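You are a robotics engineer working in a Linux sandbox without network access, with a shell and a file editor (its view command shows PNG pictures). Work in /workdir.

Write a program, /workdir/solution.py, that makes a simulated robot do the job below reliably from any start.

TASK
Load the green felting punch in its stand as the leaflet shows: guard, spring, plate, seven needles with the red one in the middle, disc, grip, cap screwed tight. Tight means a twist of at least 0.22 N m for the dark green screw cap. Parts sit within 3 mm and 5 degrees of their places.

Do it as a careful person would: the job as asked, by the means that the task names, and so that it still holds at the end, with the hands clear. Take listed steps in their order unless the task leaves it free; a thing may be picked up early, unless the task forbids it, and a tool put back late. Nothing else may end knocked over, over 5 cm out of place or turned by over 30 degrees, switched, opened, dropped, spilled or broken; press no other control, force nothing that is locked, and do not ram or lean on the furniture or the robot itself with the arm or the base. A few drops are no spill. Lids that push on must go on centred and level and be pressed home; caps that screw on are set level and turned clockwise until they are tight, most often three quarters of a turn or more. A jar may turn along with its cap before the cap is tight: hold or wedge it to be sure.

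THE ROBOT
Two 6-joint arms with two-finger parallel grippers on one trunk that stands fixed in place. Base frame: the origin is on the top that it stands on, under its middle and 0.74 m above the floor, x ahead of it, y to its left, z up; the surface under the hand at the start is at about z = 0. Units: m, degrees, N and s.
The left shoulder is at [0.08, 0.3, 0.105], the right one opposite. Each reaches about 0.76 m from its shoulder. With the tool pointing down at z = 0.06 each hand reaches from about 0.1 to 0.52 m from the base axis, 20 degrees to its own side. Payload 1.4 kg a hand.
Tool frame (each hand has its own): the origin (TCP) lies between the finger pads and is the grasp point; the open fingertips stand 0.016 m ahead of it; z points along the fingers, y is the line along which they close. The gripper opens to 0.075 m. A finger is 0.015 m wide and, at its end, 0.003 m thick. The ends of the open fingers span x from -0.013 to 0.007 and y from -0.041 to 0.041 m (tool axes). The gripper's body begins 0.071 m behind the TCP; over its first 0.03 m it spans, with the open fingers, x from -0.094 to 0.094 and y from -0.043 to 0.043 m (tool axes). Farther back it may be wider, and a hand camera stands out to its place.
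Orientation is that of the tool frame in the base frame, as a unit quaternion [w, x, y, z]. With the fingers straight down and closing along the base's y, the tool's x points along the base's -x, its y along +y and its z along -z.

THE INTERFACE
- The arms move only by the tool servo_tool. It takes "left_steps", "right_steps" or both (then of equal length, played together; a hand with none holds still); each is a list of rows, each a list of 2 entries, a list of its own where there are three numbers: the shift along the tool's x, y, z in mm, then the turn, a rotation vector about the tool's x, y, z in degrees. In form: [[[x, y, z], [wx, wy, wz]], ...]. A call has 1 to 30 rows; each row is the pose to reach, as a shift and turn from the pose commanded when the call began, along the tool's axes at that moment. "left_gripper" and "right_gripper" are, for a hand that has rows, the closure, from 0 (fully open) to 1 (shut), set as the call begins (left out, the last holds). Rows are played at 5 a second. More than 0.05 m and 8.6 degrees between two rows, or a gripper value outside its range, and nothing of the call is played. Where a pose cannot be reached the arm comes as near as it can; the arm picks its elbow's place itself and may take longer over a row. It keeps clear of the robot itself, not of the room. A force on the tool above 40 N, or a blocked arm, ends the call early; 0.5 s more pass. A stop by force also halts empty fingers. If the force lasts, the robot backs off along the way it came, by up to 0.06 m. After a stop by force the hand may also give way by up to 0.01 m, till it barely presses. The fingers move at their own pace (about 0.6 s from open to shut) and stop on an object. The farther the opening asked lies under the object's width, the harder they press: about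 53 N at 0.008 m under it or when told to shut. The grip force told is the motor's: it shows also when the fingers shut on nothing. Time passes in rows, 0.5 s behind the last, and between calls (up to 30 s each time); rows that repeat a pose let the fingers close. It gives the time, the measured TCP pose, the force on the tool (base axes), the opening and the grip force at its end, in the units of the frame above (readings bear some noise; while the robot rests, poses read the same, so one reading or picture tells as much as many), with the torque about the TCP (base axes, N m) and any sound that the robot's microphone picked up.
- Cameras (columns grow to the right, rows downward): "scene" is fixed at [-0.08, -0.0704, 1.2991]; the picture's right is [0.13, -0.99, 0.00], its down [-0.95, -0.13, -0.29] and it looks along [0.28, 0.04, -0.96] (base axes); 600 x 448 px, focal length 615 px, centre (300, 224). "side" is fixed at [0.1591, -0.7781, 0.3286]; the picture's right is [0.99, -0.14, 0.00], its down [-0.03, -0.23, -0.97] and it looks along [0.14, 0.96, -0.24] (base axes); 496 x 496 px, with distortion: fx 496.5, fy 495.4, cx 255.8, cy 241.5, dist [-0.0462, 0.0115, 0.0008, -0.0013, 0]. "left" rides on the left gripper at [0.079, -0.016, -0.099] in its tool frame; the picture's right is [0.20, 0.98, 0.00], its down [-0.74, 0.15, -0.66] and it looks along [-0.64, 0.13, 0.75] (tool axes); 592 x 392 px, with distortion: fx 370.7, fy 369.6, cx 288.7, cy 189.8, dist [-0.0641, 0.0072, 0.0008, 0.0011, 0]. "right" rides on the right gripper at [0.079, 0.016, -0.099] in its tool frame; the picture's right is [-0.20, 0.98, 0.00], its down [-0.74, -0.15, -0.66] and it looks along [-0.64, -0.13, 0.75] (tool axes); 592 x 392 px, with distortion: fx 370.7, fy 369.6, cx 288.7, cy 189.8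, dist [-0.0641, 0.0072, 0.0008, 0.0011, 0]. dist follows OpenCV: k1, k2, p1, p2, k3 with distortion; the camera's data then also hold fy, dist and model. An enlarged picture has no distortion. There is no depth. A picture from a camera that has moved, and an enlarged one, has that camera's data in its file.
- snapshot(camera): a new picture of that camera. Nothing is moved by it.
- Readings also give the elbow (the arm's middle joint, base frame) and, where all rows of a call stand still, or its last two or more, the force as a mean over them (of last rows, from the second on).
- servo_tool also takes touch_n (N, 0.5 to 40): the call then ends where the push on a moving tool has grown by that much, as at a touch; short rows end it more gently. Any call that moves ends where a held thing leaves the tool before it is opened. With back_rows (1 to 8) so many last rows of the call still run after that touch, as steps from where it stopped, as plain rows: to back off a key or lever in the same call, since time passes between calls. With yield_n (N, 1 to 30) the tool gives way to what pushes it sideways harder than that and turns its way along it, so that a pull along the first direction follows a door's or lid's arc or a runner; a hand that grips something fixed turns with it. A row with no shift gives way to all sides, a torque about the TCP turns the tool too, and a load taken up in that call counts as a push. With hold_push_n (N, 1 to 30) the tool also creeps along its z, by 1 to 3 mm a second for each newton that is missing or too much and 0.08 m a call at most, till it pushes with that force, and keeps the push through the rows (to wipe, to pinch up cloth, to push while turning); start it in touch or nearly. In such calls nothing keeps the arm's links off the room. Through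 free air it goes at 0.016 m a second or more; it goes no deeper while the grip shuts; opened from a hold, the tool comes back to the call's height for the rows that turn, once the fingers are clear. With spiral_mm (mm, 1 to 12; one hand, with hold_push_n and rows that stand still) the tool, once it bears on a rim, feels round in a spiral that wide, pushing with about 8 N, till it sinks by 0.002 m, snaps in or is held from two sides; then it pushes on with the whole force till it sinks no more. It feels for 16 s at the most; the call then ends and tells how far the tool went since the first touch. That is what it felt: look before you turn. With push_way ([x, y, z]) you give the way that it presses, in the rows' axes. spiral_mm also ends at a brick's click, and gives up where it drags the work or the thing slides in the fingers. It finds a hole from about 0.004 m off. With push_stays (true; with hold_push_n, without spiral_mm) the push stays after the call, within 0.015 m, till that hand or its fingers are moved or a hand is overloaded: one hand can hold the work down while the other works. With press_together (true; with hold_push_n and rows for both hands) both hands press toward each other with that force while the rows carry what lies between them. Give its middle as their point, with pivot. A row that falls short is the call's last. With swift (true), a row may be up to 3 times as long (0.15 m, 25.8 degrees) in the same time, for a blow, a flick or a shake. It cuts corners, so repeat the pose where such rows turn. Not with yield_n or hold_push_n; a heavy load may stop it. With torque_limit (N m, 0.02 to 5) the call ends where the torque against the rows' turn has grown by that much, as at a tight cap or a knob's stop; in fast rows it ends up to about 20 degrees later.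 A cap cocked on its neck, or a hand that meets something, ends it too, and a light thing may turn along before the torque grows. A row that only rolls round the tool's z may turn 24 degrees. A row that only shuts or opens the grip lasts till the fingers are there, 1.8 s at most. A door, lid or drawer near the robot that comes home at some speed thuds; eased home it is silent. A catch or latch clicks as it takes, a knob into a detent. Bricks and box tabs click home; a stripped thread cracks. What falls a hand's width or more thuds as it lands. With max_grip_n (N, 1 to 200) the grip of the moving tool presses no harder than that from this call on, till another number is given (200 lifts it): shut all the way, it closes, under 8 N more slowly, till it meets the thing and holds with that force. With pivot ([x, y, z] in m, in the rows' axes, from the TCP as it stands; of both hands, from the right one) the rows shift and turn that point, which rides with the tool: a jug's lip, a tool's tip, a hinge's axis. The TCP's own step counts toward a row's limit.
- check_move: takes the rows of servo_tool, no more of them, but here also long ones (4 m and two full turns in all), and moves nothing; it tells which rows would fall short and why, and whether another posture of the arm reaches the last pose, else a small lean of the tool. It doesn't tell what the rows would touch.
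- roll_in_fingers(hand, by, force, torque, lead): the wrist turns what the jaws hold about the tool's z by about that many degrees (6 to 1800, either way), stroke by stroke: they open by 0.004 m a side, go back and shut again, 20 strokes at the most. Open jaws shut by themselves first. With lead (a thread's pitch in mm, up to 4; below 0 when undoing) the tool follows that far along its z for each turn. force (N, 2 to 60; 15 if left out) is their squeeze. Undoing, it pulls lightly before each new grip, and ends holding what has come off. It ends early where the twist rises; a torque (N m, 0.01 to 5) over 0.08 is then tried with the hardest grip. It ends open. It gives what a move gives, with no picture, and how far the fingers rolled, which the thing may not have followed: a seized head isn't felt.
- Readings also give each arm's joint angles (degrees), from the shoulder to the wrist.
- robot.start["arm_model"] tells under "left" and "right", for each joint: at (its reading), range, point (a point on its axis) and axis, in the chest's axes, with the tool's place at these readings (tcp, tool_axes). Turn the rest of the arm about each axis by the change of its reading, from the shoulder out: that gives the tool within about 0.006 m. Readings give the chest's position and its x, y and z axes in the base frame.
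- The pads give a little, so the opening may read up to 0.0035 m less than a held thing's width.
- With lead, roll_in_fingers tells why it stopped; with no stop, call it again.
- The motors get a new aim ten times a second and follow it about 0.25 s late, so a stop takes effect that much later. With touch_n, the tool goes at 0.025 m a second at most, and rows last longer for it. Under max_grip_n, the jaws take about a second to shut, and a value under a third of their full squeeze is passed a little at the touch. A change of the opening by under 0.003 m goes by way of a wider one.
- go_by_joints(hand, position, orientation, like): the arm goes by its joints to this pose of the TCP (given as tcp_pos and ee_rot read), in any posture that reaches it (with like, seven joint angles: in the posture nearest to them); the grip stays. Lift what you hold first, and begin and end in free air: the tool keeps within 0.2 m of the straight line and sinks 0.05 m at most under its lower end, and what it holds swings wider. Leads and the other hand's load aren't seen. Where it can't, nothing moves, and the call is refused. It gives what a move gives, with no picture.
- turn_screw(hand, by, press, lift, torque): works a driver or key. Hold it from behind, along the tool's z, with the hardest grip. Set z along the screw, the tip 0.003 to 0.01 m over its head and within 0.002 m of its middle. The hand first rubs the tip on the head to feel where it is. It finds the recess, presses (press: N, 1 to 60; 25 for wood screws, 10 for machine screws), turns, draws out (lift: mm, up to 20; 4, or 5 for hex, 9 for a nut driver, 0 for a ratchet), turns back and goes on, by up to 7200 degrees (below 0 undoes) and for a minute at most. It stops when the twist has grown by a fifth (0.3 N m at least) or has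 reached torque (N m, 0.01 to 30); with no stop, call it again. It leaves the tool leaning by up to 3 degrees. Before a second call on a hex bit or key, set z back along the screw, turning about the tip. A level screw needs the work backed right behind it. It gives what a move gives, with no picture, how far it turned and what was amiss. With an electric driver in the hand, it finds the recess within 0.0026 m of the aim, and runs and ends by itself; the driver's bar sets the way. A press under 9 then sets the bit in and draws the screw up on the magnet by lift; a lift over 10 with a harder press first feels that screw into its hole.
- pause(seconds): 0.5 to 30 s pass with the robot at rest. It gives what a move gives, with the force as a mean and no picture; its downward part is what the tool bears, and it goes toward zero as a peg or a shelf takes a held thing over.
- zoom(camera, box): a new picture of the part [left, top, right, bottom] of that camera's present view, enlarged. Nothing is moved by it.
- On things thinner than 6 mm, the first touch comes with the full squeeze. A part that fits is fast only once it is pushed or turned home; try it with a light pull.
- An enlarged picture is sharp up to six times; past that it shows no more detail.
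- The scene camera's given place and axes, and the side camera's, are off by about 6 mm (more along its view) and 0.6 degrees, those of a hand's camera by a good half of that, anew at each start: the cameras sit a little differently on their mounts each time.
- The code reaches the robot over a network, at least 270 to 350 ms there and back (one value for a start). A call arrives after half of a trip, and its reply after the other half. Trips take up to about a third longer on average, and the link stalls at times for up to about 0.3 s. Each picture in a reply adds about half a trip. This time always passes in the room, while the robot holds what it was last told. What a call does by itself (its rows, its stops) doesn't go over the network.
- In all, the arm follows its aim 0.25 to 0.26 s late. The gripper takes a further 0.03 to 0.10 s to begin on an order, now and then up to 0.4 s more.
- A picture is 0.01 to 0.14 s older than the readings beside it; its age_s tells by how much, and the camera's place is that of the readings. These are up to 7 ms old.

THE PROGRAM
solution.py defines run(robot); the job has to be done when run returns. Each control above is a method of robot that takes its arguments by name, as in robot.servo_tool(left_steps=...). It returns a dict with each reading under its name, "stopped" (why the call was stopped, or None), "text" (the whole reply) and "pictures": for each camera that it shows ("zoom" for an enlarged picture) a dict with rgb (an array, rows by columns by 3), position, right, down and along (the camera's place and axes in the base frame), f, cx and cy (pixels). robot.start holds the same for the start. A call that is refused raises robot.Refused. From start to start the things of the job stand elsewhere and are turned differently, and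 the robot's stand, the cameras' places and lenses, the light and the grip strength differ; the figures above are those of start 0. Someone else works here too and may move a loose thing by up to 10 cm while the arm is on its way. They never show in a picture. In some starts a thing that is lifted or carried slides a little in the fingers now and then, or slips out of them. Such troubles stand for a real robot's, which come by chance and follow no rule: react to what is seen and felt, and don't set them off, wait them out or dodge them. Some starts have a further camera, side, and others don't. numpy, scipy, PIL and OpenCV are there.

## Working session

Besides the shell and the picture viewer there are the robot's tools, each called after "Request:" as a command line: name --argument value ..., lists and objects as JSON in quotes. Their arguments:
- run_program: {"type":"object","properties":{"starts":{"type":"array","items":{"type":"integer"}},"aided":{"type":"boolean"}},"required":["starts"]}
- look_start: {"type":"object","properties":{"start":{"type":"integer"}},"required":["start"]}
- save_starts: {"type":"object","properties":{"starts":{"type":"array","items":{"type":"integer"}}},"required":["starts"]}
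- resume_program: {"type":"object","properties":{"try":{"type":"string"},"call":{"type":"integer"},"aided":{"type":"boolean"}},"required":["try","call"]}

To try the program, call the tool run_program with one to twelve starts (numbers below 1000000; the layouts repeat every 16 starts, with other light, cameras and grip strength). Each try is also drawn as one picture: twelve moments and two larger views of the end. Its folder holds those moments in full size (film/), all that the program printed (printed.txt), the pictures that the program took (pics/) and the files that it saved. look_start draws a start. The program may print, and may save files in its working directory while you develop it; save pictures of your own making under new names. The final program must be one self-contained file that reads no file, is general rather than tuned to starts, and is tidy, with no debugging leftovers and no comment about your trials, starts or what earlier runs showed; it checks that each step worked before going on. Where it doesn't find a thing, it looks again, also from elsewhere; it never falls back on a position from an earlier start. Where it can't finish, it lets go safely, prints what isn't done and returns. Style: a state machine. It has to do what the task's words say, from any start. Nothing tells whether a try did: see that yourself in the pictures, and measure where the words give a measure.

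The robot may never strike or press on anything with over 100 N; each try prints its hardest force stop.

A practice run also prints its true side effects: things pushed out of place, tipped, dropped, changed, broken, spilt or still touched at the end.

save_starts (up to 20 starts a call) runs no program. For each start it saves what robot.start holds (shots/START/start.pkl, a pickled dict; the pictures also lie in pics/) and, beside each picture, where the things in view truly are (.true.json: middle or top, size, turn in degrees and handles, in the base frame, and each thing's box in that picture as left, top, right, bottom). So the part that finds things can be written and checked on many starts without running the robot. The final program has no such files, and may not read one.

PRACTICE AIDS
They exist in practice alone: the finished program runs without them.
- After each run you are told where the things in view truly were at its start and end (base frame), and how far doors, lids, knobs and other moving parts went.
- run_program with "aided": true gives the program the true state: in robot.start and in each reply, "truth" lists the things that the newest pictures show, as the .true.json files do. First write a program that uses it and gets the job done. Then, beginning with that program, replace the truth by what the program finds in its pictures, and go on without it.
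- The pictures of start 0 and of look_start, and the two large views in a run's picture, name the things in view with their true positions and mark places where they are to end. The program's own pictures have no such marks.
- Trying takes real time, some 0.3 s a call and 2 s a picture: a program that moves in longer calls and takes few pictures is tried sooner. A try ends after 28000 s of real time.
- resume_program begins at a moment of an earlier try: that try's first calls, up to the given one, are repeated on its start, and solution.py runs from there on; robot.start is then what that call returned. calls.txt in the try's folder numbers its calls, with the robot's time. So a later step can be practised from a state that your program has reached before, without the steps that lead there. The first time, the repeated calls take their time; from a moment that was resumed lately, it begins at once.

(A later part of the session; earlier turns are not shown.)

View /workdir/v/a.png

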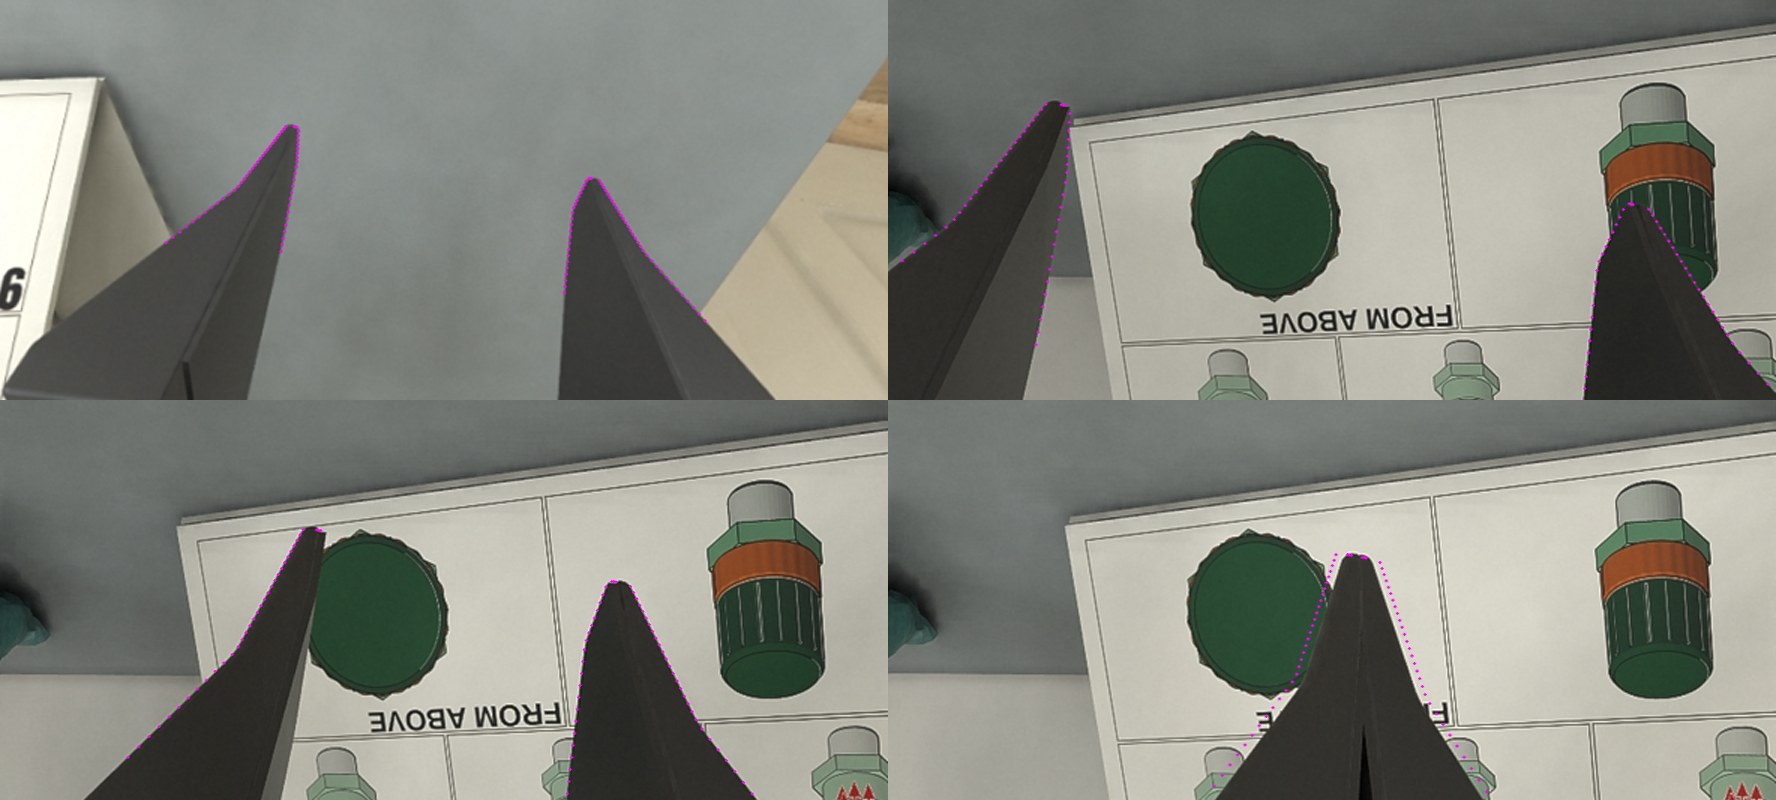

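```bash
cd /workdir && ls && cat src/kin.py && cat exp/base.py && cat mk.sh
```

```text
O.pkl
S.pkl
dims.py
exp
mk.sh
mont.py
pics
runs
shots
solution.py
src
start0
t1.py
t10.py
t11.py
t2.py
t3.py
t4.py
t5.py
t6.py
t7.py
t8.py
t9.py
v
import itertools
import numpy as np
import cv2
from scipy.spatial.transform import Rotation
from scipy.optimize import least_squares
from scipy import ndimage

UP = np.array([0.0, 0.0, 1.0])


def unit(v):
    v = np.asarray(v, float)
    return v / np.linalg.norm(v, axis=-1, keepdims=True)


def rot(vector):
    return Rotation.from_rotvec(vector).as_matrix()


def rotvec(matrix):
    return Rotation.from_matrix(matrix).as_rotvec()


def pose(axes, origin):
    T = np.eye(4)
    T[:3, :3], T[:3, 3] = axes, origin
    return T


def inv(T):
    return pose(T[:3, :3].T, -T[:3, :3].T @ T[:3, 3])


def apply(T, points):
    return np.asarray(points, float) @ T[:3, :3].T + T[:3, 3]


class Kinematics:
    """Forward and inverse kinematics of one arm (mm, degrees), built from the arm model."""

    JOINTS = [0, 1, 3, 4, 5, 6]
    STRAIGHT = np.array([0.0, 0.0, 90.0, 0.0, 90.0, 0.0])

    def __init__(self, model, chest):
        self.range = np.array(model["range"])[self.JOINTS]
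        self.zero = np.array(model["at"])[self.JOINTS]
        self.points = (np.array(model["point"])[self.JOINTS] + chest) * 1000
        self.axes = unit(np.array(model["axis"])[self.JOINTS])
        axes = Rotation.from_matrix(np.array(model["tool_axes"]).T).as_matrix()
        self.tool = pose(axes, (np.array(model["tcp"]) + chest) * 1000)
        links = self.links(self.STRAIGHT)
        self.points = np.array([apply(T, p) for T, p in zip(links, self.points)])
        self.axes = np.round([T[:3, :3] @ a for T, a in zip(links, self.axes)])
        self.tool = links[-1] @ self.tool
        self.tool[:3, :3] = np.round(self.tool[:3, :3])
        self.zero = self.STRAIGHT
        self.base = self.points[0, :2].copy()
        self.points[:, 1] = self.tool[1, 3] = self.base[1]
        self.points[2, 0] = self.points[1, 0]
        self.points[5, 2] = self.points[4, 2] = self.points[3, 2]

    def links(self, q):
        T, out = np.eye(4), []
        turns = rot(self.axes * np.radians(np.asarray(q) - self.zero)[:, None])
        for R, p in zip(turns, self.points):
            T = T @ pose(R, p - R @ p)
            out.append(T)
        return out

    def forward(self, q):
        return self.links(q)[-1] @ self.tool

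    def jacobian(self, q, point=None):
        """Motion of a point (mm) and turn of the tool (radians) per radian of each joint."""
        links = self.links(q)
        point = (links[-1] @ self.tool)[:3, 3] if point is None else point
        axes = np.array([T[:3, :3] @ a for T, a in zip(links, self.axes)])
        points = np.array([apply(T, p) for T, p in zip(links, self.points)])
        return np.vstack([np.cross(axes, point - points).T, axes.T])

    def inverse(self, T):
        """Joint angles for a tool pose, or None beyond the arm's length."""
        shoulder, elbow, wrist, palm = self.points[1:5]
        whole = T @ inv(self.tool)
        centre = apply(whole, palm)
        swing = np.arctan2(centre[1] - self.base[1], centre[0] - self.base[0])
        R = rot(UP * -swing) @ whole[:3, :3]
        pitch = np.arctan2(-R[2, 0], R[0, 0])
        yaw = np.arcsin(np.clip(R[1, 0], -1, 1))
        roll = np.arctan2(-R[1, 2], R[1, 1])
        last = palm[0] - wrist[0]
        out = np.linalg.norm(centre[:2] - self.base) - (shoulder[0] - self.base[0]) - last * np.cos(pitch)
        rise = centre[2] - shoulder[2] + last * np.sin(pitch)
        upper, fore = np.linalg.norm(elbow - shoulder), np.linalg.norm(wrist - elbow)
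        cosine = (out**2 + rise**2 - upper**2 - fore**2) / (2 * upper * fore)
        if abs(cosine) > 0.97:
            return None
        bend = np.arccos(cosine)
        lean = np.arctan2(out, rise) - np.arctan2(fore * np.sin(bend), upper + fore * cosine)
        fold = bend - np.arctan2(wrist[0] - elbow[0], wrist[2] - elbow[2])
        angles = np.degrees([swing, lean, fold, pitch - lean - fold, yaw, roll])
        return self.zero + angles * self.axes.sum(axis=1)

    def margin(self, q):
        """Degrees left to the nearest joint stop."""
        return -99.0 if q is None else float(np.minimum(q - self.range[:, 0], self.range[:, 1] - q).min())


def hand_axes(heading, lean):
    """Tool axes with level jaws: the fingers lean from straight down toward a compass heading."""
    return rot(UP * np.radians(heading)) @ rot([0, np.pi - np.radians(lean), 0])
import pickle, time
LOG=[]
class Rig:
    def __init__(s, robot):
        s.r=robot; s.last=robot.start
        s.K={h:Kinematics(robot.start['arm_model'][h],np.array([0,0,0.105])) for h in ('left','right')}
        s.qc={h:s.q(h) for h in s.K}
    def q(s,h): return np.array(s.last[h+'_joint angles'])[Kinematics.JOINTS]
    def rows(s,h,qs):
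        T0=inv(s.K[h].forward(s.qc[h])); out=[]
        for q in qs:
            D=T0@s.K[h].forward(q); out.append([D[:3,3].tolist(),np.degrees(rotvec(D[:3,:3])).tolist()])
        return out
    def nsteps(s,h,q):
        K=s.K[h]
        for n in range(1,31):
            Ts=[K.forward(s.qc[h]+(q-s.qc[h])*i/n) for i in range(n+1)]
            if all(np.linalg.norm(a[:3,3]-b[:3,3])<45 and np.degrees(np.linalg.norm(rotvec(a[:3,:3].T@b[:3,:3])))<8 for a,b in zip(Ts,Ts[1:])): return n
    def play(s,paths,tag='',**k):
        t=time.time()
        r=s.r.servo_tool(**{h+'_steps':s.rows(h,p) for h,p in paths.items()},**k)
        for h,p in paths.items(): s.qc[h]=np.array(p[-1])
        s.last=r
        LOG.append(dict(kind='move',tag=tag,paths=paths,qc=dict(s.qc),r={k:v for k,v in r.items() if k!='pictures'},real=time.time()-t))
        extra=[l for l in r['text'].split('\n') if not l.startswith(('left_','right_','chest','time','left joints','right joints'))]
        if r['stopped'] or extra: print('!!',r['stopped'],extra)
        return r
    def go(s,goals,hold=0,**k):
        goals={h:(s.K[h].inverse(g) if np.shape(g)==(4,4) else g) for h,g in goals.items()}
        for h,g in list(goals.items()):
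            if s.K[h].margin(g)<1: print('unreachable',h,g); del goals[h]
        if not goals: return None
        n=max(s.nsteps(h,g) for h,g in goals.items())
        return s.play({h:[s.qc[h]+(g-s.qc[h])*min(1,i/n) for i in range(1,n+1+hold)] for h,g in goals.items()},**k)
    def cam_pose(s,h):
        return s.K[h].forward(s.q(h))@s.mount[h]
    def zoom(s,cam,box,tag=''):
        t=time.time()
        r=s.r.zoom(camera=cam,box=[int(b) for b in box])
        LOG.append(dict(kind='pic',cam=cam,tag=tag,box=box,pic=r['pictures']['zoom'],truth=r.get('truth'),last={k:v for k,v in s.last.items() if k!='pictures'},real=time.time()-t))
        return r
    def zoom_at(s,cam,p,rad,tag=''):
        c=s.r.start['pictures'][cam]
        T=pose(np.array([c['right'],c['down'],c['along']]).T,np.array(c['position'])*1000)
        if cam in s.K:
            T0=s.K[cam].forward(np.array(s.r.start[cam+'_joint angles'])[Kinematics.JOINTS])
            T=s.K[cam].forward(s.q(cam))@inv(T0)@T
        x=apply(inv(T),p); H,W=c['rgb'].shape[:2]
        u=c['cx']+c['f']*x[0]/x[2]; v=c['cy']+c['f']*x[1]/x[2]; hh=min(H/2,c['f']*rad/x[2]); hw=hh*W/H
        u=np.clip(u,hw,W-hw); v=np.clip(v,hh,H-hh)
        return s.zoom(cam,[u-hw,v-hh,u+hw,v+hh],tag)
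    def heading(s,h,p): d=np.array(p[:2])-s.K[h].base; return np.degrees(np.arctan2(d[1],d[0]))
def run(robot):
    np.set_printoptions(precision=2,suppress=True,linewidth=170)
    t=time.time(); print('wall',time.strftime('%H:%M:%S'))
    try: main(Rig(robot),robot)
    finally:
        pickle.dump(LOG,open('log.pkl','wb')); print('real',time.time()-t)
#!/bin/bash
cat src/kin.py exp/base.py "$@" > solution.py
```

```bash
cd /workdir && cat src/vis.py && cat src/shapes.py && cat t11.py && cat dims.py && cat mont.py
```

```text
class View:
    """One undistorted picture and the pose of its camera (columns: right, down, along)."""

    def __init__(self, picture):
        axes = np.array([picture["right"], picture["down"], picture["along"]]).T
        self.T = pose(Rotation.from_matrix(axes).as_matrix(), np.array(picture["position"]) * 1000)
        self.f = float(picture["f"])
        self.centre = np.array([picture["cx"], picture["cy"]]) - 0.5
        self.rgb = np.asarray(picture["rgb"], np.uint8)
        self.size = np.array(self.rgb.shape[1::-1])
        self.smooth = cv2.GaussianBlur(self.rgb.astype(np.float32), (0, 0), 0.7)

    @property
    def eye(self):
        return self.T[:3, 3]

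    def project(self, points):
        p = (np.asarray(points, float) - self.eye) @ self.T[:3, :3]
        return self.centre + self.f * p[..., :2] / np.maximum(p[..., 2:], 1.0)

    def rays(self, pixels):
        xy = (np.asarray(pixels, float) - self.centre) / self.f
        return unit(np.concatenate([xy, np.ones_like(xy[..., :1])], -1) @ self.T[:3, :3].T)

    def on_level(self, pixels, height):
        rays = self.rays(pixels)
        return self.eye + rays * ((height - self.eye[2]) / rays[..., 2:])

    def pixels_per_mm(self, point):
        return self.f / max((point - self.eye) @ self.T[:3, 2], 1.0)

    def shows(self, pixels, border=2):
        return ((pixels >= border) & (pixels <= self.size - 1 - border)).all(-1)

    def sample(self, pixels, image=None):
        image = self.smooth if image is None else image
        pixels = np.asarray(pixels, np.float32)
        grid = pixels.reshape(len(pixels), -1, 2)
        values = cv2.remap(image, grid, None, cv2.INTER_LINEAR, borderMode=cv2.BORDER_REPLICATE)
        return values.reshape(pixels.shape[:-1] + image.shape[2:])


def edge_field(image, blur):
    """Edge direction at each pixel as a doubled-angle vector, near unit length on clear edges."""
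    gx = cv2.Sobel(image, cv2.CV_32F, 1, 0, scale=0.125)
    gy = cv2.Sobel(image, cv2.CV_32F, 0, 1, scale=0.125)
    xx, yy, xy = (gx * gx).mean(2), (gy * gy).mean(2), (gx * gy).mean(2)
    floor = max(4 * float(np.percentile(xx + yy, 35)), 0.6)
    return cv2.GaussianBlur(np.dstack([xx - yy, 2 * xy]) / (xx + yy + floor)[..., None], (0, 0), blur)


def circle(radius, height, count=72, centre=(0.0, 0.0)):
    a = np.arange(count) * 2 * np.pi / count
    points = np.c_[centre[0] + radius * np.cos(a), centre[1] + radius * np.sin(a), np.full(count, height)]
    return points, np.c_[-np.sin(a), np.cos(a), np.zeros(count)]


def line(a, b, count):
    a, b = np.asarray(a, float), np.asarray(b, float)
    return a + np.outer((np.arange(count) + 0.5) / count, b - a), np.tile(unit(b - a), (count, 1))


def join(curves):
    return np.vstack([c[0] for c in curves]), np.vstack([c[1] for c in curves])


class Turned:
    """A solid of revolution: its section, its sharp edges and the walls that give a silhouette."""

    CELL = 0.1

    def __init__(self, section, edges, walls):
        section = np.array(section, float)
        self.radius, self.low, self.high = section[:, 0].max(), section[:, 1].min(), section[:, 1].max()
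        cells = np.round((section - [0, self.low]) / self.CELL).astype(np.int32) + [0, 1]
        self.solid = np.zeros((cells[:, 1].max() + 2, cells[:, 0].max() + 2), np.uint8)
        cv2.fillPoly(self.solid, [cells], 1)
        self.edges = join(edges)
        self.walls = join([line(*wall) for wall in walls])

    def contains(self, points):
        r = np.minimum(np.hypot(points[..., 0], points[..., 1]) / self.CELL + 0.5, self.solid.shape[1] - 1)
        z = np.clip((points[..., 2] - self.low) / self.CELL + 1.5, 0, self.solid.shape[0] - 1)
        return self.solid[z.astype(int), r.astype(int)] > 0

    def outline(self, eye):
        """Points and tangents of the edges and silhouettes, and which of them exist from this eye."""
        (r, z), (dr, dz) = self.walls[0].T, self.walls[1].T
        cosine = (r + dr * (eye[2] - z) / dz) / max(np.hypot(eye[0], eye[1]), 1e-6)
        curves = [self.edges]
        for side in (1, -1):
            a = np.arctan2(eye[1], eye[0]) + side * np.arccos(np.clip(cosine, -1, 1))
            points = np.c_[r * np.cos(a), r * np.sin(a), z]
            normals = np.c_[dz * np.cos(a), dz * np.sin(a), -dr]
            curves.append((points, unit(np.cross(normals, eye - points))))
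        real = np.abs(cosine) < 1
        return (*join(curves), np.r_[np.ones(len(self.edges[0]), bool), real, real])


class Domed(Turned):
    """A solid of revolution whose top edge is rounded with the given radius."""

    def __init__(self, radius, height, rounding, edges, walls):
        a = np.linspace(0, np.pi / 2, 12)
        arc = np.c_[radius - rounding + rounding * np.cos(a), height - rounding + rounding * np.sin(a)]
        super().__init__([(0, 0), (radius, 0), *arc, (0, height)], edges, walls)
        self.rounding = rounding
        self.core = circle(radius - rounding, height - rounding, 96)[0]

    def outline(self, eye):
        points, tangents, real = super().outline(eye)
        outward, toward = unit(self.core * [1, 1, 0]), eye - self.core
        a, b = (toward * outward).sum(1), toward[:, 2]
        slope = np.arctan2(b, a) - np.arccos(np.minimum(self.rounding / np.hypot(a, b), 1))
        normals = outward * np.cos(slope)[:, None] + UP * np.sin(slope)[:, None]
        rim = self.core + self.rounding * normals
        dome = (rim, unit(np.cross(normals, eye - rim)))
        return (*join([(points, tangents), dome]), np.r_[real, (slope > 0) & (slope < np.pi / 2)])


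class Wire:
    """A round wire along a curve; it shows as two edges and hides next to nothing."""

    edges = (np.zeros((0, 3)), np.zeros((0, 3)))

    def __init__(self, points, tangents, radii):
        self.points, self.tangents = points, tangents
        self.radii = np.broadcast_to(radii, len(points))
        self.low, self.high = (points[:, 2] - self.radii).min(), (points[:, 2] + self.radii).max()
        self.radius = (np.hypot(*points[:, :2].T) + self.radii).max()

    def contains(self, points):
        return np.zeros(points.shape[:-1], bool)

    def outline(self, eye):
        aside = unit(np.cross(self.tangents, eye - self.points)) * self.radii[:, None]
        points, tangents = join([(self.points + aside, self.tangents), (self.points - aside, self.tangents)])
        return points, tangents, np.ones(len(points), bool)


SIGHT = np.r_[np.arange(6.0, 30.0, 1.0), np.arange(30.0, 110.0, 2.0)]
CLOSE_SIGHT = np.arange(1.0, 6.0, 0.5)


def visible_outline(view, shape, T, others=()):
    """Outline points and tangents of a shape (own frame) with a mask of those that the view shows."""
    eye = apply(inv(T), view.eye)
    points, tangents, seen = shape.outline(eye)
    toward = unit(eye - points)[:, None]
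    sight = points[:, None] + toward * SIGHT[:, None]
    seen = seen & ~shape.contains(sight).any(1)
    sharp = len(shape.edges[0])
    seen[:sharp] &= ~shape.contains(points[:sharp, None] + toward[:sharp] * CLOSE_SIGHT[:, None]).any(1)
    for other, place in others:
        seen &= ~other.contains(apply(inv(place) @ T, np.concatenate([points[:, None], sight], 1))).any(1)
    return points, tangents, seen & view.shows(view.project(apply(T, points)))


def in_picture(view, T, points, tangents):
    """Pixels and unit normals of outline points."""
    pixels = view.project(apply(T, points))
    along = view.project(apply(T, points + 0.05 * tangents)) - pixels
    return pixels, unit(along[:, ::-1] * [1, -1] + 1e-12)


def moved(T, step, about):
    """A pose shifted by step[:3] and turned by step[3:] about a point."""
    R = rot(step[3:])
    return pose(R @ T[:3, :3], R @ (T[:3, 3] - about) + about + step[:3])


def nearest_edges(view, pixels, normals, reach):
    """Offset along each normal to the likeliest edge, and how clear that edge is (0 to 1)."""
    offsets = np.arange(-np.ceil(2 * reach) - 2, np.ceil(2 * reach) + 2.1, 0.5)
    across = normals[:, None, ::-1] * [1, -1]
    grid = pixels[:, None] + normals[:, None] * offsets[:, None]
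    strip = [view.sample(grid + across * k) for k in (-2.0, 0.0, 2.0)]
    profile = sum(strip) / 3
    slope = np.sqrt(((profile[:, 2:] - profile[:, :-2]) ** 2).mean(2))
    sideways = np.sqrt(((strip[2] - strip[0])[:, 2:-2] ** 2).mean(2)) / 4
    before, peak, after = slope[:, :-2], slope[:, 1:-1], slope[:, 2:]
    place = offsets[2:-2] + np.clip(0.25 * (before - after) / (before - 2 * peak + after - 1e-6), -0.25, 0.25)
    clear = peak**2 / (peak**2 + 6 * sideways**2 + 1.5) * ((peak >= before) & (peak > after))
    best = np.argmax(clear * peak**0.4 * np.exp(-0.5 * (place / reach) ** 2), 1)
    rows = np.arange(len(pixels))
    return place[rows, best], clear[rows, best]


def fit(views, shape, T, others=(), shift=20.0, tilt=10.0, spin=0.01, reaches=(1.3, 0.7, 0.35, 0.15), prior=None):
    """Lay a shape's outline on the edges in the views.

    shift (mm), tilt and spin (degrees) say how far the pose may stray from the prior,
    and reaches (mm) how far edges are sought in each round.
    Returns the pose and, for each view, the share of the outline that lies on an edge.
    """
    prior = T if prior is None else prior
    middle = [0, 0, (shape.low + shape.high) / 2]
    stiffness = 1 / np.r_[np.broadcast_to(shift, 3), np.radians([tilt, tilt, spin])] ** 2
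    support = [0.0] * len(views)
    for reach in reaches:
        outlines = [visible_outline(view, shape, T, others) for view in views]
        for _ in range(3):
            about, frame = apply(T, middle), np.eye(6)
            frame[3:, 3:] = T[:3, :3]
            stray = np.r_[about - apply(prior, middle), rotvec(T[:3, :3] @ prior[:3, :3].T)]
            H = frame @ np.diag(stiffness) @ frame.T
            g = -H @ stray
            for k, (view, (points, tangents, seen)) in enumerate(zip(views, outlines)):
                if seen.sum() < 12:
                    support[k] = 0.0
                    continue
                pixels, normals = in_picture(view, T, points[seen], tangents[seen])
                width = max(reach * view.pixels_per_mm(about), 0.6 + reach)
                offsets, clear = nearest_edges(view, pixels, normals, width)
                J = edge_jacobian(view, apply(T, points[seen]), normals, about)
                weights = clear / (1 + (offsets / (0.9 * width)) ** 2) ** 2
                H += J.T @ (J * weights[:, None])
                g += J.T @ (weights * offsets)
                support[k] = float(np.mean(clear * (np.abs(offsets) < 1.0)))
            T = moved(T, np.linalg.solve(H, g), about)
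    return T, support


def edge_jacobian(view, points, normals, about):
    p = (points - view.eye) @ view.T[:3, :3]
    slope = np.c_[normals, -(normals * p[:, :2]).sum(1) / p[:, 2]] * (view.f / p[:, 2:]) @ view.T[:3, :3].T
    return np.c_[slope, np.cross(points - about, slope)]


def slide(field, pixels, normals, span):
    """Match of an outline with an edge field for every shift of up to span pixels."""
    padded = cv2.copyMakeBorder(field, span, span, span, span, cv2.BORDER_CONSTANT, value=0)
    doubled = np.c_[normals[:, 0] ** 2 - normals[:, 1] ** 2, 2 * normals[:, 0] * normals[:, 1]].astype(np.float32)
    cells = np.clip(np.round(pixels).astype(int), 0, np.array(field.shape[1::-1]) - 1)
    low, high = cells.min(0), cells.max(0)
    template = np.zeros((*(high - low + 1)[::-1], 2), np.float32)
    np.add.at(template, (cells[:, 1] - low[1], cells[:, 0] - low[0]), doubled)
    window = padded[low[1]:high[1] + 2 * span + 1, low[0]:high[0] + 2 * span + 1]
    return cv2.matchTemplate(window, template, cv2.TM_CCORR) / len(pixels)


def search(view, shape, T, others=(), span=20.0, depths=(-8, -4, 0, 4, 8), tilts=(0,), spins=(0,), keep=3):
    """The likeliest poses near T, by sliding the outline over the picture (span and depths in mm)."""
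    about = apply(T, [0, 0, shape.high])
    shrink = min(1.0, 2.0 / view.pixels_per_mm(about))
    field = edge_field(cv2.resize(view.smooth, None, fx=shrink, fy=shrink, interpolation=cv2.INTER_AREA), 0.7)
    cells = int(span * view.pixels_per_mm(about) * shrink) + 1
    ray = unit(about - view.eye)
    level = unit(np.cross(ray, T[:3, 2]) + 1e-9)
    found = []
    for nod, roll, spin in itertools.product(tilts, tilts, spins):
        turned = moved(T, np.r_[0, 0, 0, np.radians(level * nod + ray * roll + T[:3, 2] * spin)], about)
        points, tangents, seen = visible_outline(view, shape, turned, others)
        if seen.sum() < 12:
            continue
        for depth in depths:
            trial = moved(turned, np.r_[ray * depth, 0, 0, 0], about)
            pixels, normals = in_picture(view, trial, points[seen], tangents[seen])
            _, score, _, at = cv2.minMaxLoc(slide(field, (pixels + 0.5) * shrink - 0.5, normals, cells))
            new_ray = view.rays(view.project(about) + (np.array(at) - cells) / shrink)
            found.append((score, moved(trial, np.r_[0, 0, 0, np.cross(ray, new_ray)], view.eye)))
    return [trial for _, trial in sorted(found, key=lambda item: -item[0])[:keep]]


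def find(view, shape, T, others=(), tilt=10.0, spin=0.01, **where):
    """Search for a shape near T and fit it. Returns its pose and support."""
    fits = [fit([view], shape, trial, others, tilt=tilt, spin=spin, prior=pose(T[:3, :3], trial[:3, 3]))
            for trial in search(view, shape, T, others, **where)]
    best, support = max(fits, key=lambda item: item[1][0], default=(T, [0.0]))
    return best, support[0]


def hexagon(across_flats, height):
    corners = circle(across_flats / np.sqrt(3), height, 6)[0]
    return [line(corners[i - 1], corners[i], 10) for i in range(6)]


def coil(turns):
    heights = np.interp(turns, [0, 1, 5, 6], [0.6, 1.8, 22.2, 23.4])
    return np.c_[15.7 * np.cos(2 * np.pi * turns), 15.7 * np.sin(2 * np.pi * turns), heights]


HOLES = np.vstack([[0, 0, 20.0], circle(9.0, 20.0, 6)[0]])
TURNS = np.linspace(0, 6, 200)

BARREL = Turned(
    [(15, 48), (23, 48), (23, 60), (20.5, 60), (20.5, 89), (19.4, 92), (18.3, 92), (17.5, 91), (17.5, 51), (15, 51)],
    [circle(19.4, 92), circle(18.3, 92), circle(17.5, 91), *(circle(20.3, z, 48) for z in (89, 86, 83)),
     *hexagon(46, 60)],
    [((20.5, 60), (20.5, 80), 14)])
GUARD = Turned(
    [(13.2, 0), (14, 0), (15, 1.4), (15, 32), (17, 32), (17, 35), (13.2, 35)],
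    [circle(17, 35), circle(13.2, 35), circle(17, 32), circle(13.2, 32), circle(15, 1.4)],
    [((15, 2), (15, 32), 22)])
SPRING = Wire(coil(TURNS), unit(coil(TURNS + 0.001) - coil(TURNS - 0.001)), 0.55)
PLATE = Turned(
    [(0, 0), (15.6, 0), (17.1, 1.5), (17.1, 12), (19.6, 12), (19.6, 25), (17.5, 25), (16.8, 24), (16.8, 20), (0, 20)],
    [circle(19.6, 25), circle(17.5, 25), circle(19.6, 12), circle(17.1, 1.5), *(circle(2.6, 20, 16, h) for h in HOLES)],
    [((19.6, 12), (19.6, 25), 10), ((17.1, 2), (17.1, 12), 8)])
DISC = Turned(
    [(0, 0), (15.4, 0), (16.4, 1), (16.4, 13), (15.4, 14), (0, 14)],
    [circle(15.4, 14), circle(16.4, 13), circle(16.4, 1)],
    [((16.4, 1), (16.4, 13), 10)])
GRIP = Turned(
    [(20.9, 1), (21.9, 0), (24.4, 0), (25.2, 1), (25.2, 19), (24.4, 20), (21.9, 20), (20.9, 19)],
    [circle(24.4, 20), circle(21.9, 20), circle(20.9, 19), circle(25.2, 1), circle(20.9, 1)],
    [((25.2, 1), (25.2, 19), 12)])
CAP = Domed(24.4, 44, 7.5, [circle(24.4, 0)], [((24.4, 2), (24.4, 32), 16)])
from t7 import *
def undist(p):
    K=np.array([[p['f'],0,p['cx']-.5],[0,p['fy'],p['cy']-.5],[0,0,1]]); K2=K.copy(); K2[1,1]=p['f']
    return dict(p,rgb=cv2.undistort(p['rgb'],K,np.array(p['dist'],float),None,K2))
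class Jaws:
    edges=(np.zeros((0,3)),)*2; low,high=0,16
    def __init__(s,w,V):
        V=V.reshape(-1,3)+[0,w/2,0]
        p,t=join([line(V[0],V[1],20),line(V[1],V[2],12),line(V[3],V[4],8),line(V[4],V[5],14),line(V[6]-[0,.4,0],V[6]+[0,.4,0],3)])
        s.p,s.t=join([(p,t),(p*[1,-1,1],t*[1,-1,1])]); s.inner=np.tile((np.arange(57)>=32)&(np.arange(57)<54),2); s.w=w
    def contains(s,p): return np.zeros(p.shape[:-1],bool)
    def outline(s,eye): return s.p,s.t,~s.inner|((s.w>20)&((s.p[:,1]-eye[1])*np.sign(s.p[:,1])>8))
V=np.array([(3.3,2,15.3),(3,7.5,-10.7),(5,15,-31),(3.3,0,16),(-7,0,16),(-22,0,-3),(3.3,1,16)],float).ravel()
def nominal(h):
    s=1 if h=='left' else -1
    return pose(Rotation.from_matrix(np.array([[.203*s,.979,0],[-.738,.153*s,-.657],[-.643,.133*s,.754]]).T).as_matrix(),[79.2,-16.4*s,-98.8])
cams=[]
for st in range(32):
    s=pickle.load(open(f'shots/{st}/start.pkl','rb'))
    for h in ('left','right'):
        vs=[(View(undist(s['pictures'][h])),s[h+'_gripper_width']*1000)]
        if st in(0,8,14): vs+=[(View(e['pic']),e['last'][h+'_gripper_width']*1000) for e in pickle.load(open(f'runs/006_start{st}/log.pkl','rb')) if e['kind']=='pic' and e['cam']==h and e['tag'].startswith('fing')]
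        for v,w in vs: v.T=nominal(h)
        T,su=find(vs[0][0],Jaws(vs[0][1],V),np.eye(4),tilt=.35,spin=.35,span=12,depths=range(-9,10,3))
        cams.append([st,h,vs,T,su])
for it in range(12):
    A=np.eye(21)/4; b=np.zeros(21); wd=2 if it<4 else 1
    for c in cams:
        st,h,vs,T,_=c
        for k in range(3):
            Jp=[];Jd=[];W=[];O=[];C=[]; ab=apply(T,[0,0,8])
            for v,w in vs:
                p,t,m=visible_outline(v,Jaws(w,V),T); uv,nn=in_picture(v,T,p[m],t[m]); o,cl=nearest_edges(v,uv,nn,wd); W+=[cl/(1+(o/wd)**2)**2]; O+=[o]; C+=[cl*(abs(o)<1)]
                Jp+=[edge_jacobian(v,apply(T,p[m]),nn,ab)]
                if k==2: Jd+=[np.array([((v.project(apply(T,Jaws(w,V+.01*d).p[m]))-uv)*nn).sum(1)/.01 for d in np.eye(21)]).T]
            Jp=np.vstack(Jp); w=np.concatenate(W); o=np.concatenate(O)
            P=np.diag(1/np.r_[5,5,5,np.radians([.5]*3)]**2); Hpp=Jp.T@(Jp*w[:,None])+P; gp=Jp.T@(w*o)-P@np.r_[T[:3,3],rotvec(T[:3,:3])]
            T=moved(T,np.linalg.solve(Hpp,gp),ab)
        c[3]=T; c[4]=np.concatenate(C).mean()
        if c[4]<.45 and it>3: continue
        Jd=np.vstack(Jd); Hpd=Jp.T@(Jd*w[:,None]); A+=Jd.T@(Jd*w[:,None])-Hpd.T@np.linalg.solve(Hpp,Hpd); b+=Jd.T@(w*o)-Hpd.T@np.linalg.solve(Hpp,gp)
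    V=V+np.linalg.solve(A+np.eye(21)*20,b)
    mean=np.mean([c[3][:3,3] for c in cams],0)*[1,0,1]; V=(V.reshape(-1,3)+mean).ravel()
    for c in cams: c[3][:3,3]-=mean
print(V.reshape(-1,3)); X=np.array([np.r_[c[3][:3,3],np.degrees(rotvec(c[3][:3,:3]))] for c in cams]); print(X.mean(0),X.std(0),abs(X).max(0)); print(np.sort([c[4] for c in cams]))
ims=[draw(v,[(Jaws(w,V),c[3])],1.5)[60:460] for c in cams[:1] for v,w in c[2]]
montage(ims,2,'v/a.png')
import pickle,sys,time,json,glob
exec(open('src/kin.py').read()); exec(open('src/vis.py').read())
from mont import montage
np.set_printoptions(precision=2,suppress=True,linewidth=190)
def hexagon(af,z,n=10):
    c=circle(af/np.sqrt(3),z,6)[0]; return [line(c[i],c[(i+1)%6],n) for i in range(6)]
def barrel(ro=19.4,ri=18.3,r2=17.5,z2=91,rb=20.6,hz=62,af=46,g0=88.5,gp=2.9,rg=20.5,h=92):
    return Turned([(15,48),(23,48),(23,hz),(rb,hz),(rb,g0),(ro,h),(ri,h),(r2,z2),(r2,51),(15,51)],[circle(ro,h),circle(ri,h),circle(r2,z2)]+[circle(rg,g0-gp*k,48) for k in range(3)]+hexagon(af,hz),[((rb,hz),(rb,80),14)])
def plate(ro=19.5,ri=17.5,rs=17.2,hs=12,fz=20,hp=9,hr=2.6,hb=1.5,h=25):
    holes=[(0,0)]+list(circle(hp,0,6)[0][:,:2])
    return Turned([(0,0),(rs-1.5,0),(rs,hb),(rs,hs),(ro,hs),(ro,h),(ri,h),(ri-.3,fz),(0,fz)],[circle(ro,h),circle(ri,h),circle(ro,hs),circle(rs,hb)]+[circle(hr,fz,16,c) for c in holes],[((ro,hs),(ro,h),10),((rs,2),(rs,hs),8)])
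def guard(rf=17,ri=13.3,ro=14.8,hf=32,h=35):
    return Turned([(ri,0),(ro,0),(ro,hf),(rf,hf),(rf,h),(ri,h)],[circle(rf,h),circle(ri,h),circle(rf,hf),circle(ri,hf),circle(ro,0)],[((ro,0),(ro,hf),22)])
def disc(ro=16.5,rt=15.5,hc=13,hb=1,h=14):
    return Turned([(0,0),(ro,hb),(ro,hc),(rt,h),(0,h)],[circle(rt,h),circle(ro,hc),circle(ro,hb)],[((ro,1),(ro,13),10)])
def ring(ro=25.2,rt=24.4,ri=21,rc=22,hb=1,h=20,hi=1):
    return Turned([(ri,hi),(rc,0),(ro,hb),(ro,h-1.5),(rt,h),(rc,h),(ri,h-1)],[circle(rt,h),circle(rc,h),circle(ro,hb),circle(ri,hi)],[((ro,1),(ro,19),12)])
def cap(ro=24.4,rw=24.4,fr=8,h=44):
    return Domed(ro,h,fr,[circle(ro,0)],[((rw,2),(rw,32),16)])
def spring(r=15.7,w=.6,a=1,e=1.2,z0=.6,h=23.4):
    def f(u): return np.c_[r*np.cos(2*np.pi*u),r*np.sin(2*np.pi*u),np.interp(u,[0,a,6-a,6],[z0,z0+e,h-e,h])]
    u=np.linspace(0,6,240); return Wire(f(u),unit(f(u+.001)-f(u-.001)),w)
MK={'green punch barrel':barrel,'white needle plate':plate,'clear guard tube':guard,'black pressure disc':disc,'orange grip ring':ring,'dark green screw cap':cap,'guard spring':spring}
def draw(view,items,scale=2,crop=None):
    im=cv2.resize(view.rgb[:,:,::-1],None,fx=scale,fy=scale,interpolation=cv2.INTER_CUBIC); allp=[]
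    for sh,T,*o in items:
        p,t,s=visible_outline(view,sh,T,*o); uv=(view.project(apply(T,p[s]))+.5)*scale-.5; allp+=list(uv)
        for u in uv: cv2.circle(im,tuple(np.round(u*16).astype(int)),14,(255,0,255),-1,cv2.LINE_AA,4)
    if crop:
        c=(np.min(allp,0)+np.max(allp,0))/2; im=cv2.getRectSubPix(im,(crop,crop),tuple(np.round(c)+.5))
    return im
if __name__=='__main__':
  import inspect
  S={}
  for run in ('005_start5','006_start0','006_start8','006_start14'):
    L=pickle.load(open(f'runs/{run}/log.pkl','rb'))
    TR={t['name']:t for t in L[0]['r']['truth']}
    for e in L:
        if e['kind']=='pic' and e['tag'] in MK:
            n=e['tag']; v=View(e['pic']); sh=MK[n](); t=TR[n]
            for x in e['truth'] or []:
                if x['name']==n: t=x
            T0=pose(rot(UP*np.radians(t['yaw']+(90 if 'barrel' in n else 0))),[t['centre'][0]*1000,t['centre'][1]*1000,0])
            sc=e['cam'] in('scene','side'); spin=20 if n in('green punch barrel','white needle plate','guard spring') else .01
            T,s=find(v,sh,T0,tilts=(0,) if sc else (-4,0,4),depths=(0,) if sc else (-8,-4,0,4,8),spin=spin,span=20,tilt=.5 if sc else 10)
            if s>.3: S.setdefault(n,[]).append([e['cam'],v,T,T0,spin,run])
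  ims=[]
  for n,V in S.items():
    d={k:p.default for k,p in inspect.signature(MK[n]).parameters.items()}; ks=[k for k in d if not (k=='h' and n in('green punch barrel','white needle plate','black pressure disc','orange grip ring','guard spring'))]
    for it in range(10):
        sh=MK[n](**d); shs=[MK[n](**{**d,k:d[k]+.01}) for k in ks]; A=np.eye(len(ks))*1.; b=np.zeros(len(ks)); sup=[]
        reach=2.5 if it<3 else 1.5 if it<6 else .9
        for x in V:
            cam,v,T,T0,spin,_=x; sc=cam in('scene','side')
            T,s=fit([v],sh,T,spin=spin,reaches=(reach,),prior=pose(T[:3,:3],T0[:3,3]),shift=15); x[2]=T; sup.append(s[0])
            p,t,m=visible_outline(v,sh,T); uv,nn=in_picture(v,T,p[m],t[m]); o,c=nearest_edges(v,uv,nn,reach); w=c/(1+(o/(.7*reach))**2)**2
            ab=apply(T,[0,0,sh.high]); Jp=edge_jacobian(v,apply(T,p[m]),nn,ab)
            Jd=np.array([((v.project(apply(T,s2.outline(apply(inv(T),v.eye))[0][m]))-uv)*nn).sum(1)/.01 for s2 in shs]).T
            P=np.diag(1/np.r_[5,5,5,np.radians([.5,.5,.5] if sc else [5,5,5])]**2); st=np.r_[ab-apply(T0,[0,0,sh.high]),0,0,0]
            Hpp=Jp.T@(Jp*w[:,None])+P; Hpd=Jp.T@(Jd*w[:,None]); gp=Jp.T@(w*o)-P@st
            A+=Jd.T@(Jd*w[:,None])-Hpd.T@np.linalg.solve(Hpp,Hpd); b+=Jd.T@(w*o)-Hpd.T@np.linalg.solve(Hpp,gp)
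        for k,s in zip(ks,np.linalg.solve(A,b)): d[k]+=s
    print(n,{k:round(float(x),2) for k,x in d.items()},len(V),np.round(np.percentile(sup,[10,50,90]),2))
    H=[x for x in V if x[0] in('left','right')]
    for x in (H[-1],)+((H[1],) if 'barrel' in n else ()): ims.append(draw(x[1],[(sh,x[2])],1.8,480)[::-1,::-1])
  montage(ims,4,'v/a.png')
  pickle.dump({n:[(x[0],x[1].T,x[2],x[3],x[5]) for x in V] for n,V in S.items()},open('S.pkl','wb'))
import sys, cv2, numpy as np
def montage(files, cols, out, scale=1.0, labels=True):
    ims=[]
    for f in files:
        im = cv2.imread(f) if isinstance(f,str) else f
        if scale!=1: im=cv2.resize(im,None,fx=scale,fy=scale,interpolation=cv2.INTER_AREA if scale<1 else cv2.INTER_CUBIC)
        if labels and isinstance(f,str):
            im=im.copy(); t='/'.join(f.split('/')[-3:]).replace('pics/','').replace('.png','')
            cv2.putText(im,t,(3,12),0,0.42,(0,0,0),3); cv2.putText(im,t,(3,12),0,0.42,(0,255,255),1)
        ims.append(im)
    h=max(i.shape[0] for i in ims); w=max(i.shape[1] for i in ims)
    rows=(len(ims)+cols-1)//cols
    M=np.zeros((rows*h,cols*w,3),np.uint8)
    for k,i in enumerate(ims):
        r,c=divmod(k,cols); M[r*h:r*h+i.shape[0],c*w:c*w+i.shape[1]]=i
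    cv2.imwrite(out,M)
if __name__=='__main__':
    montage(sys.argv[4:],int(sys.argv[2]),sys.argv[1],float(sys.argv[3]))
```

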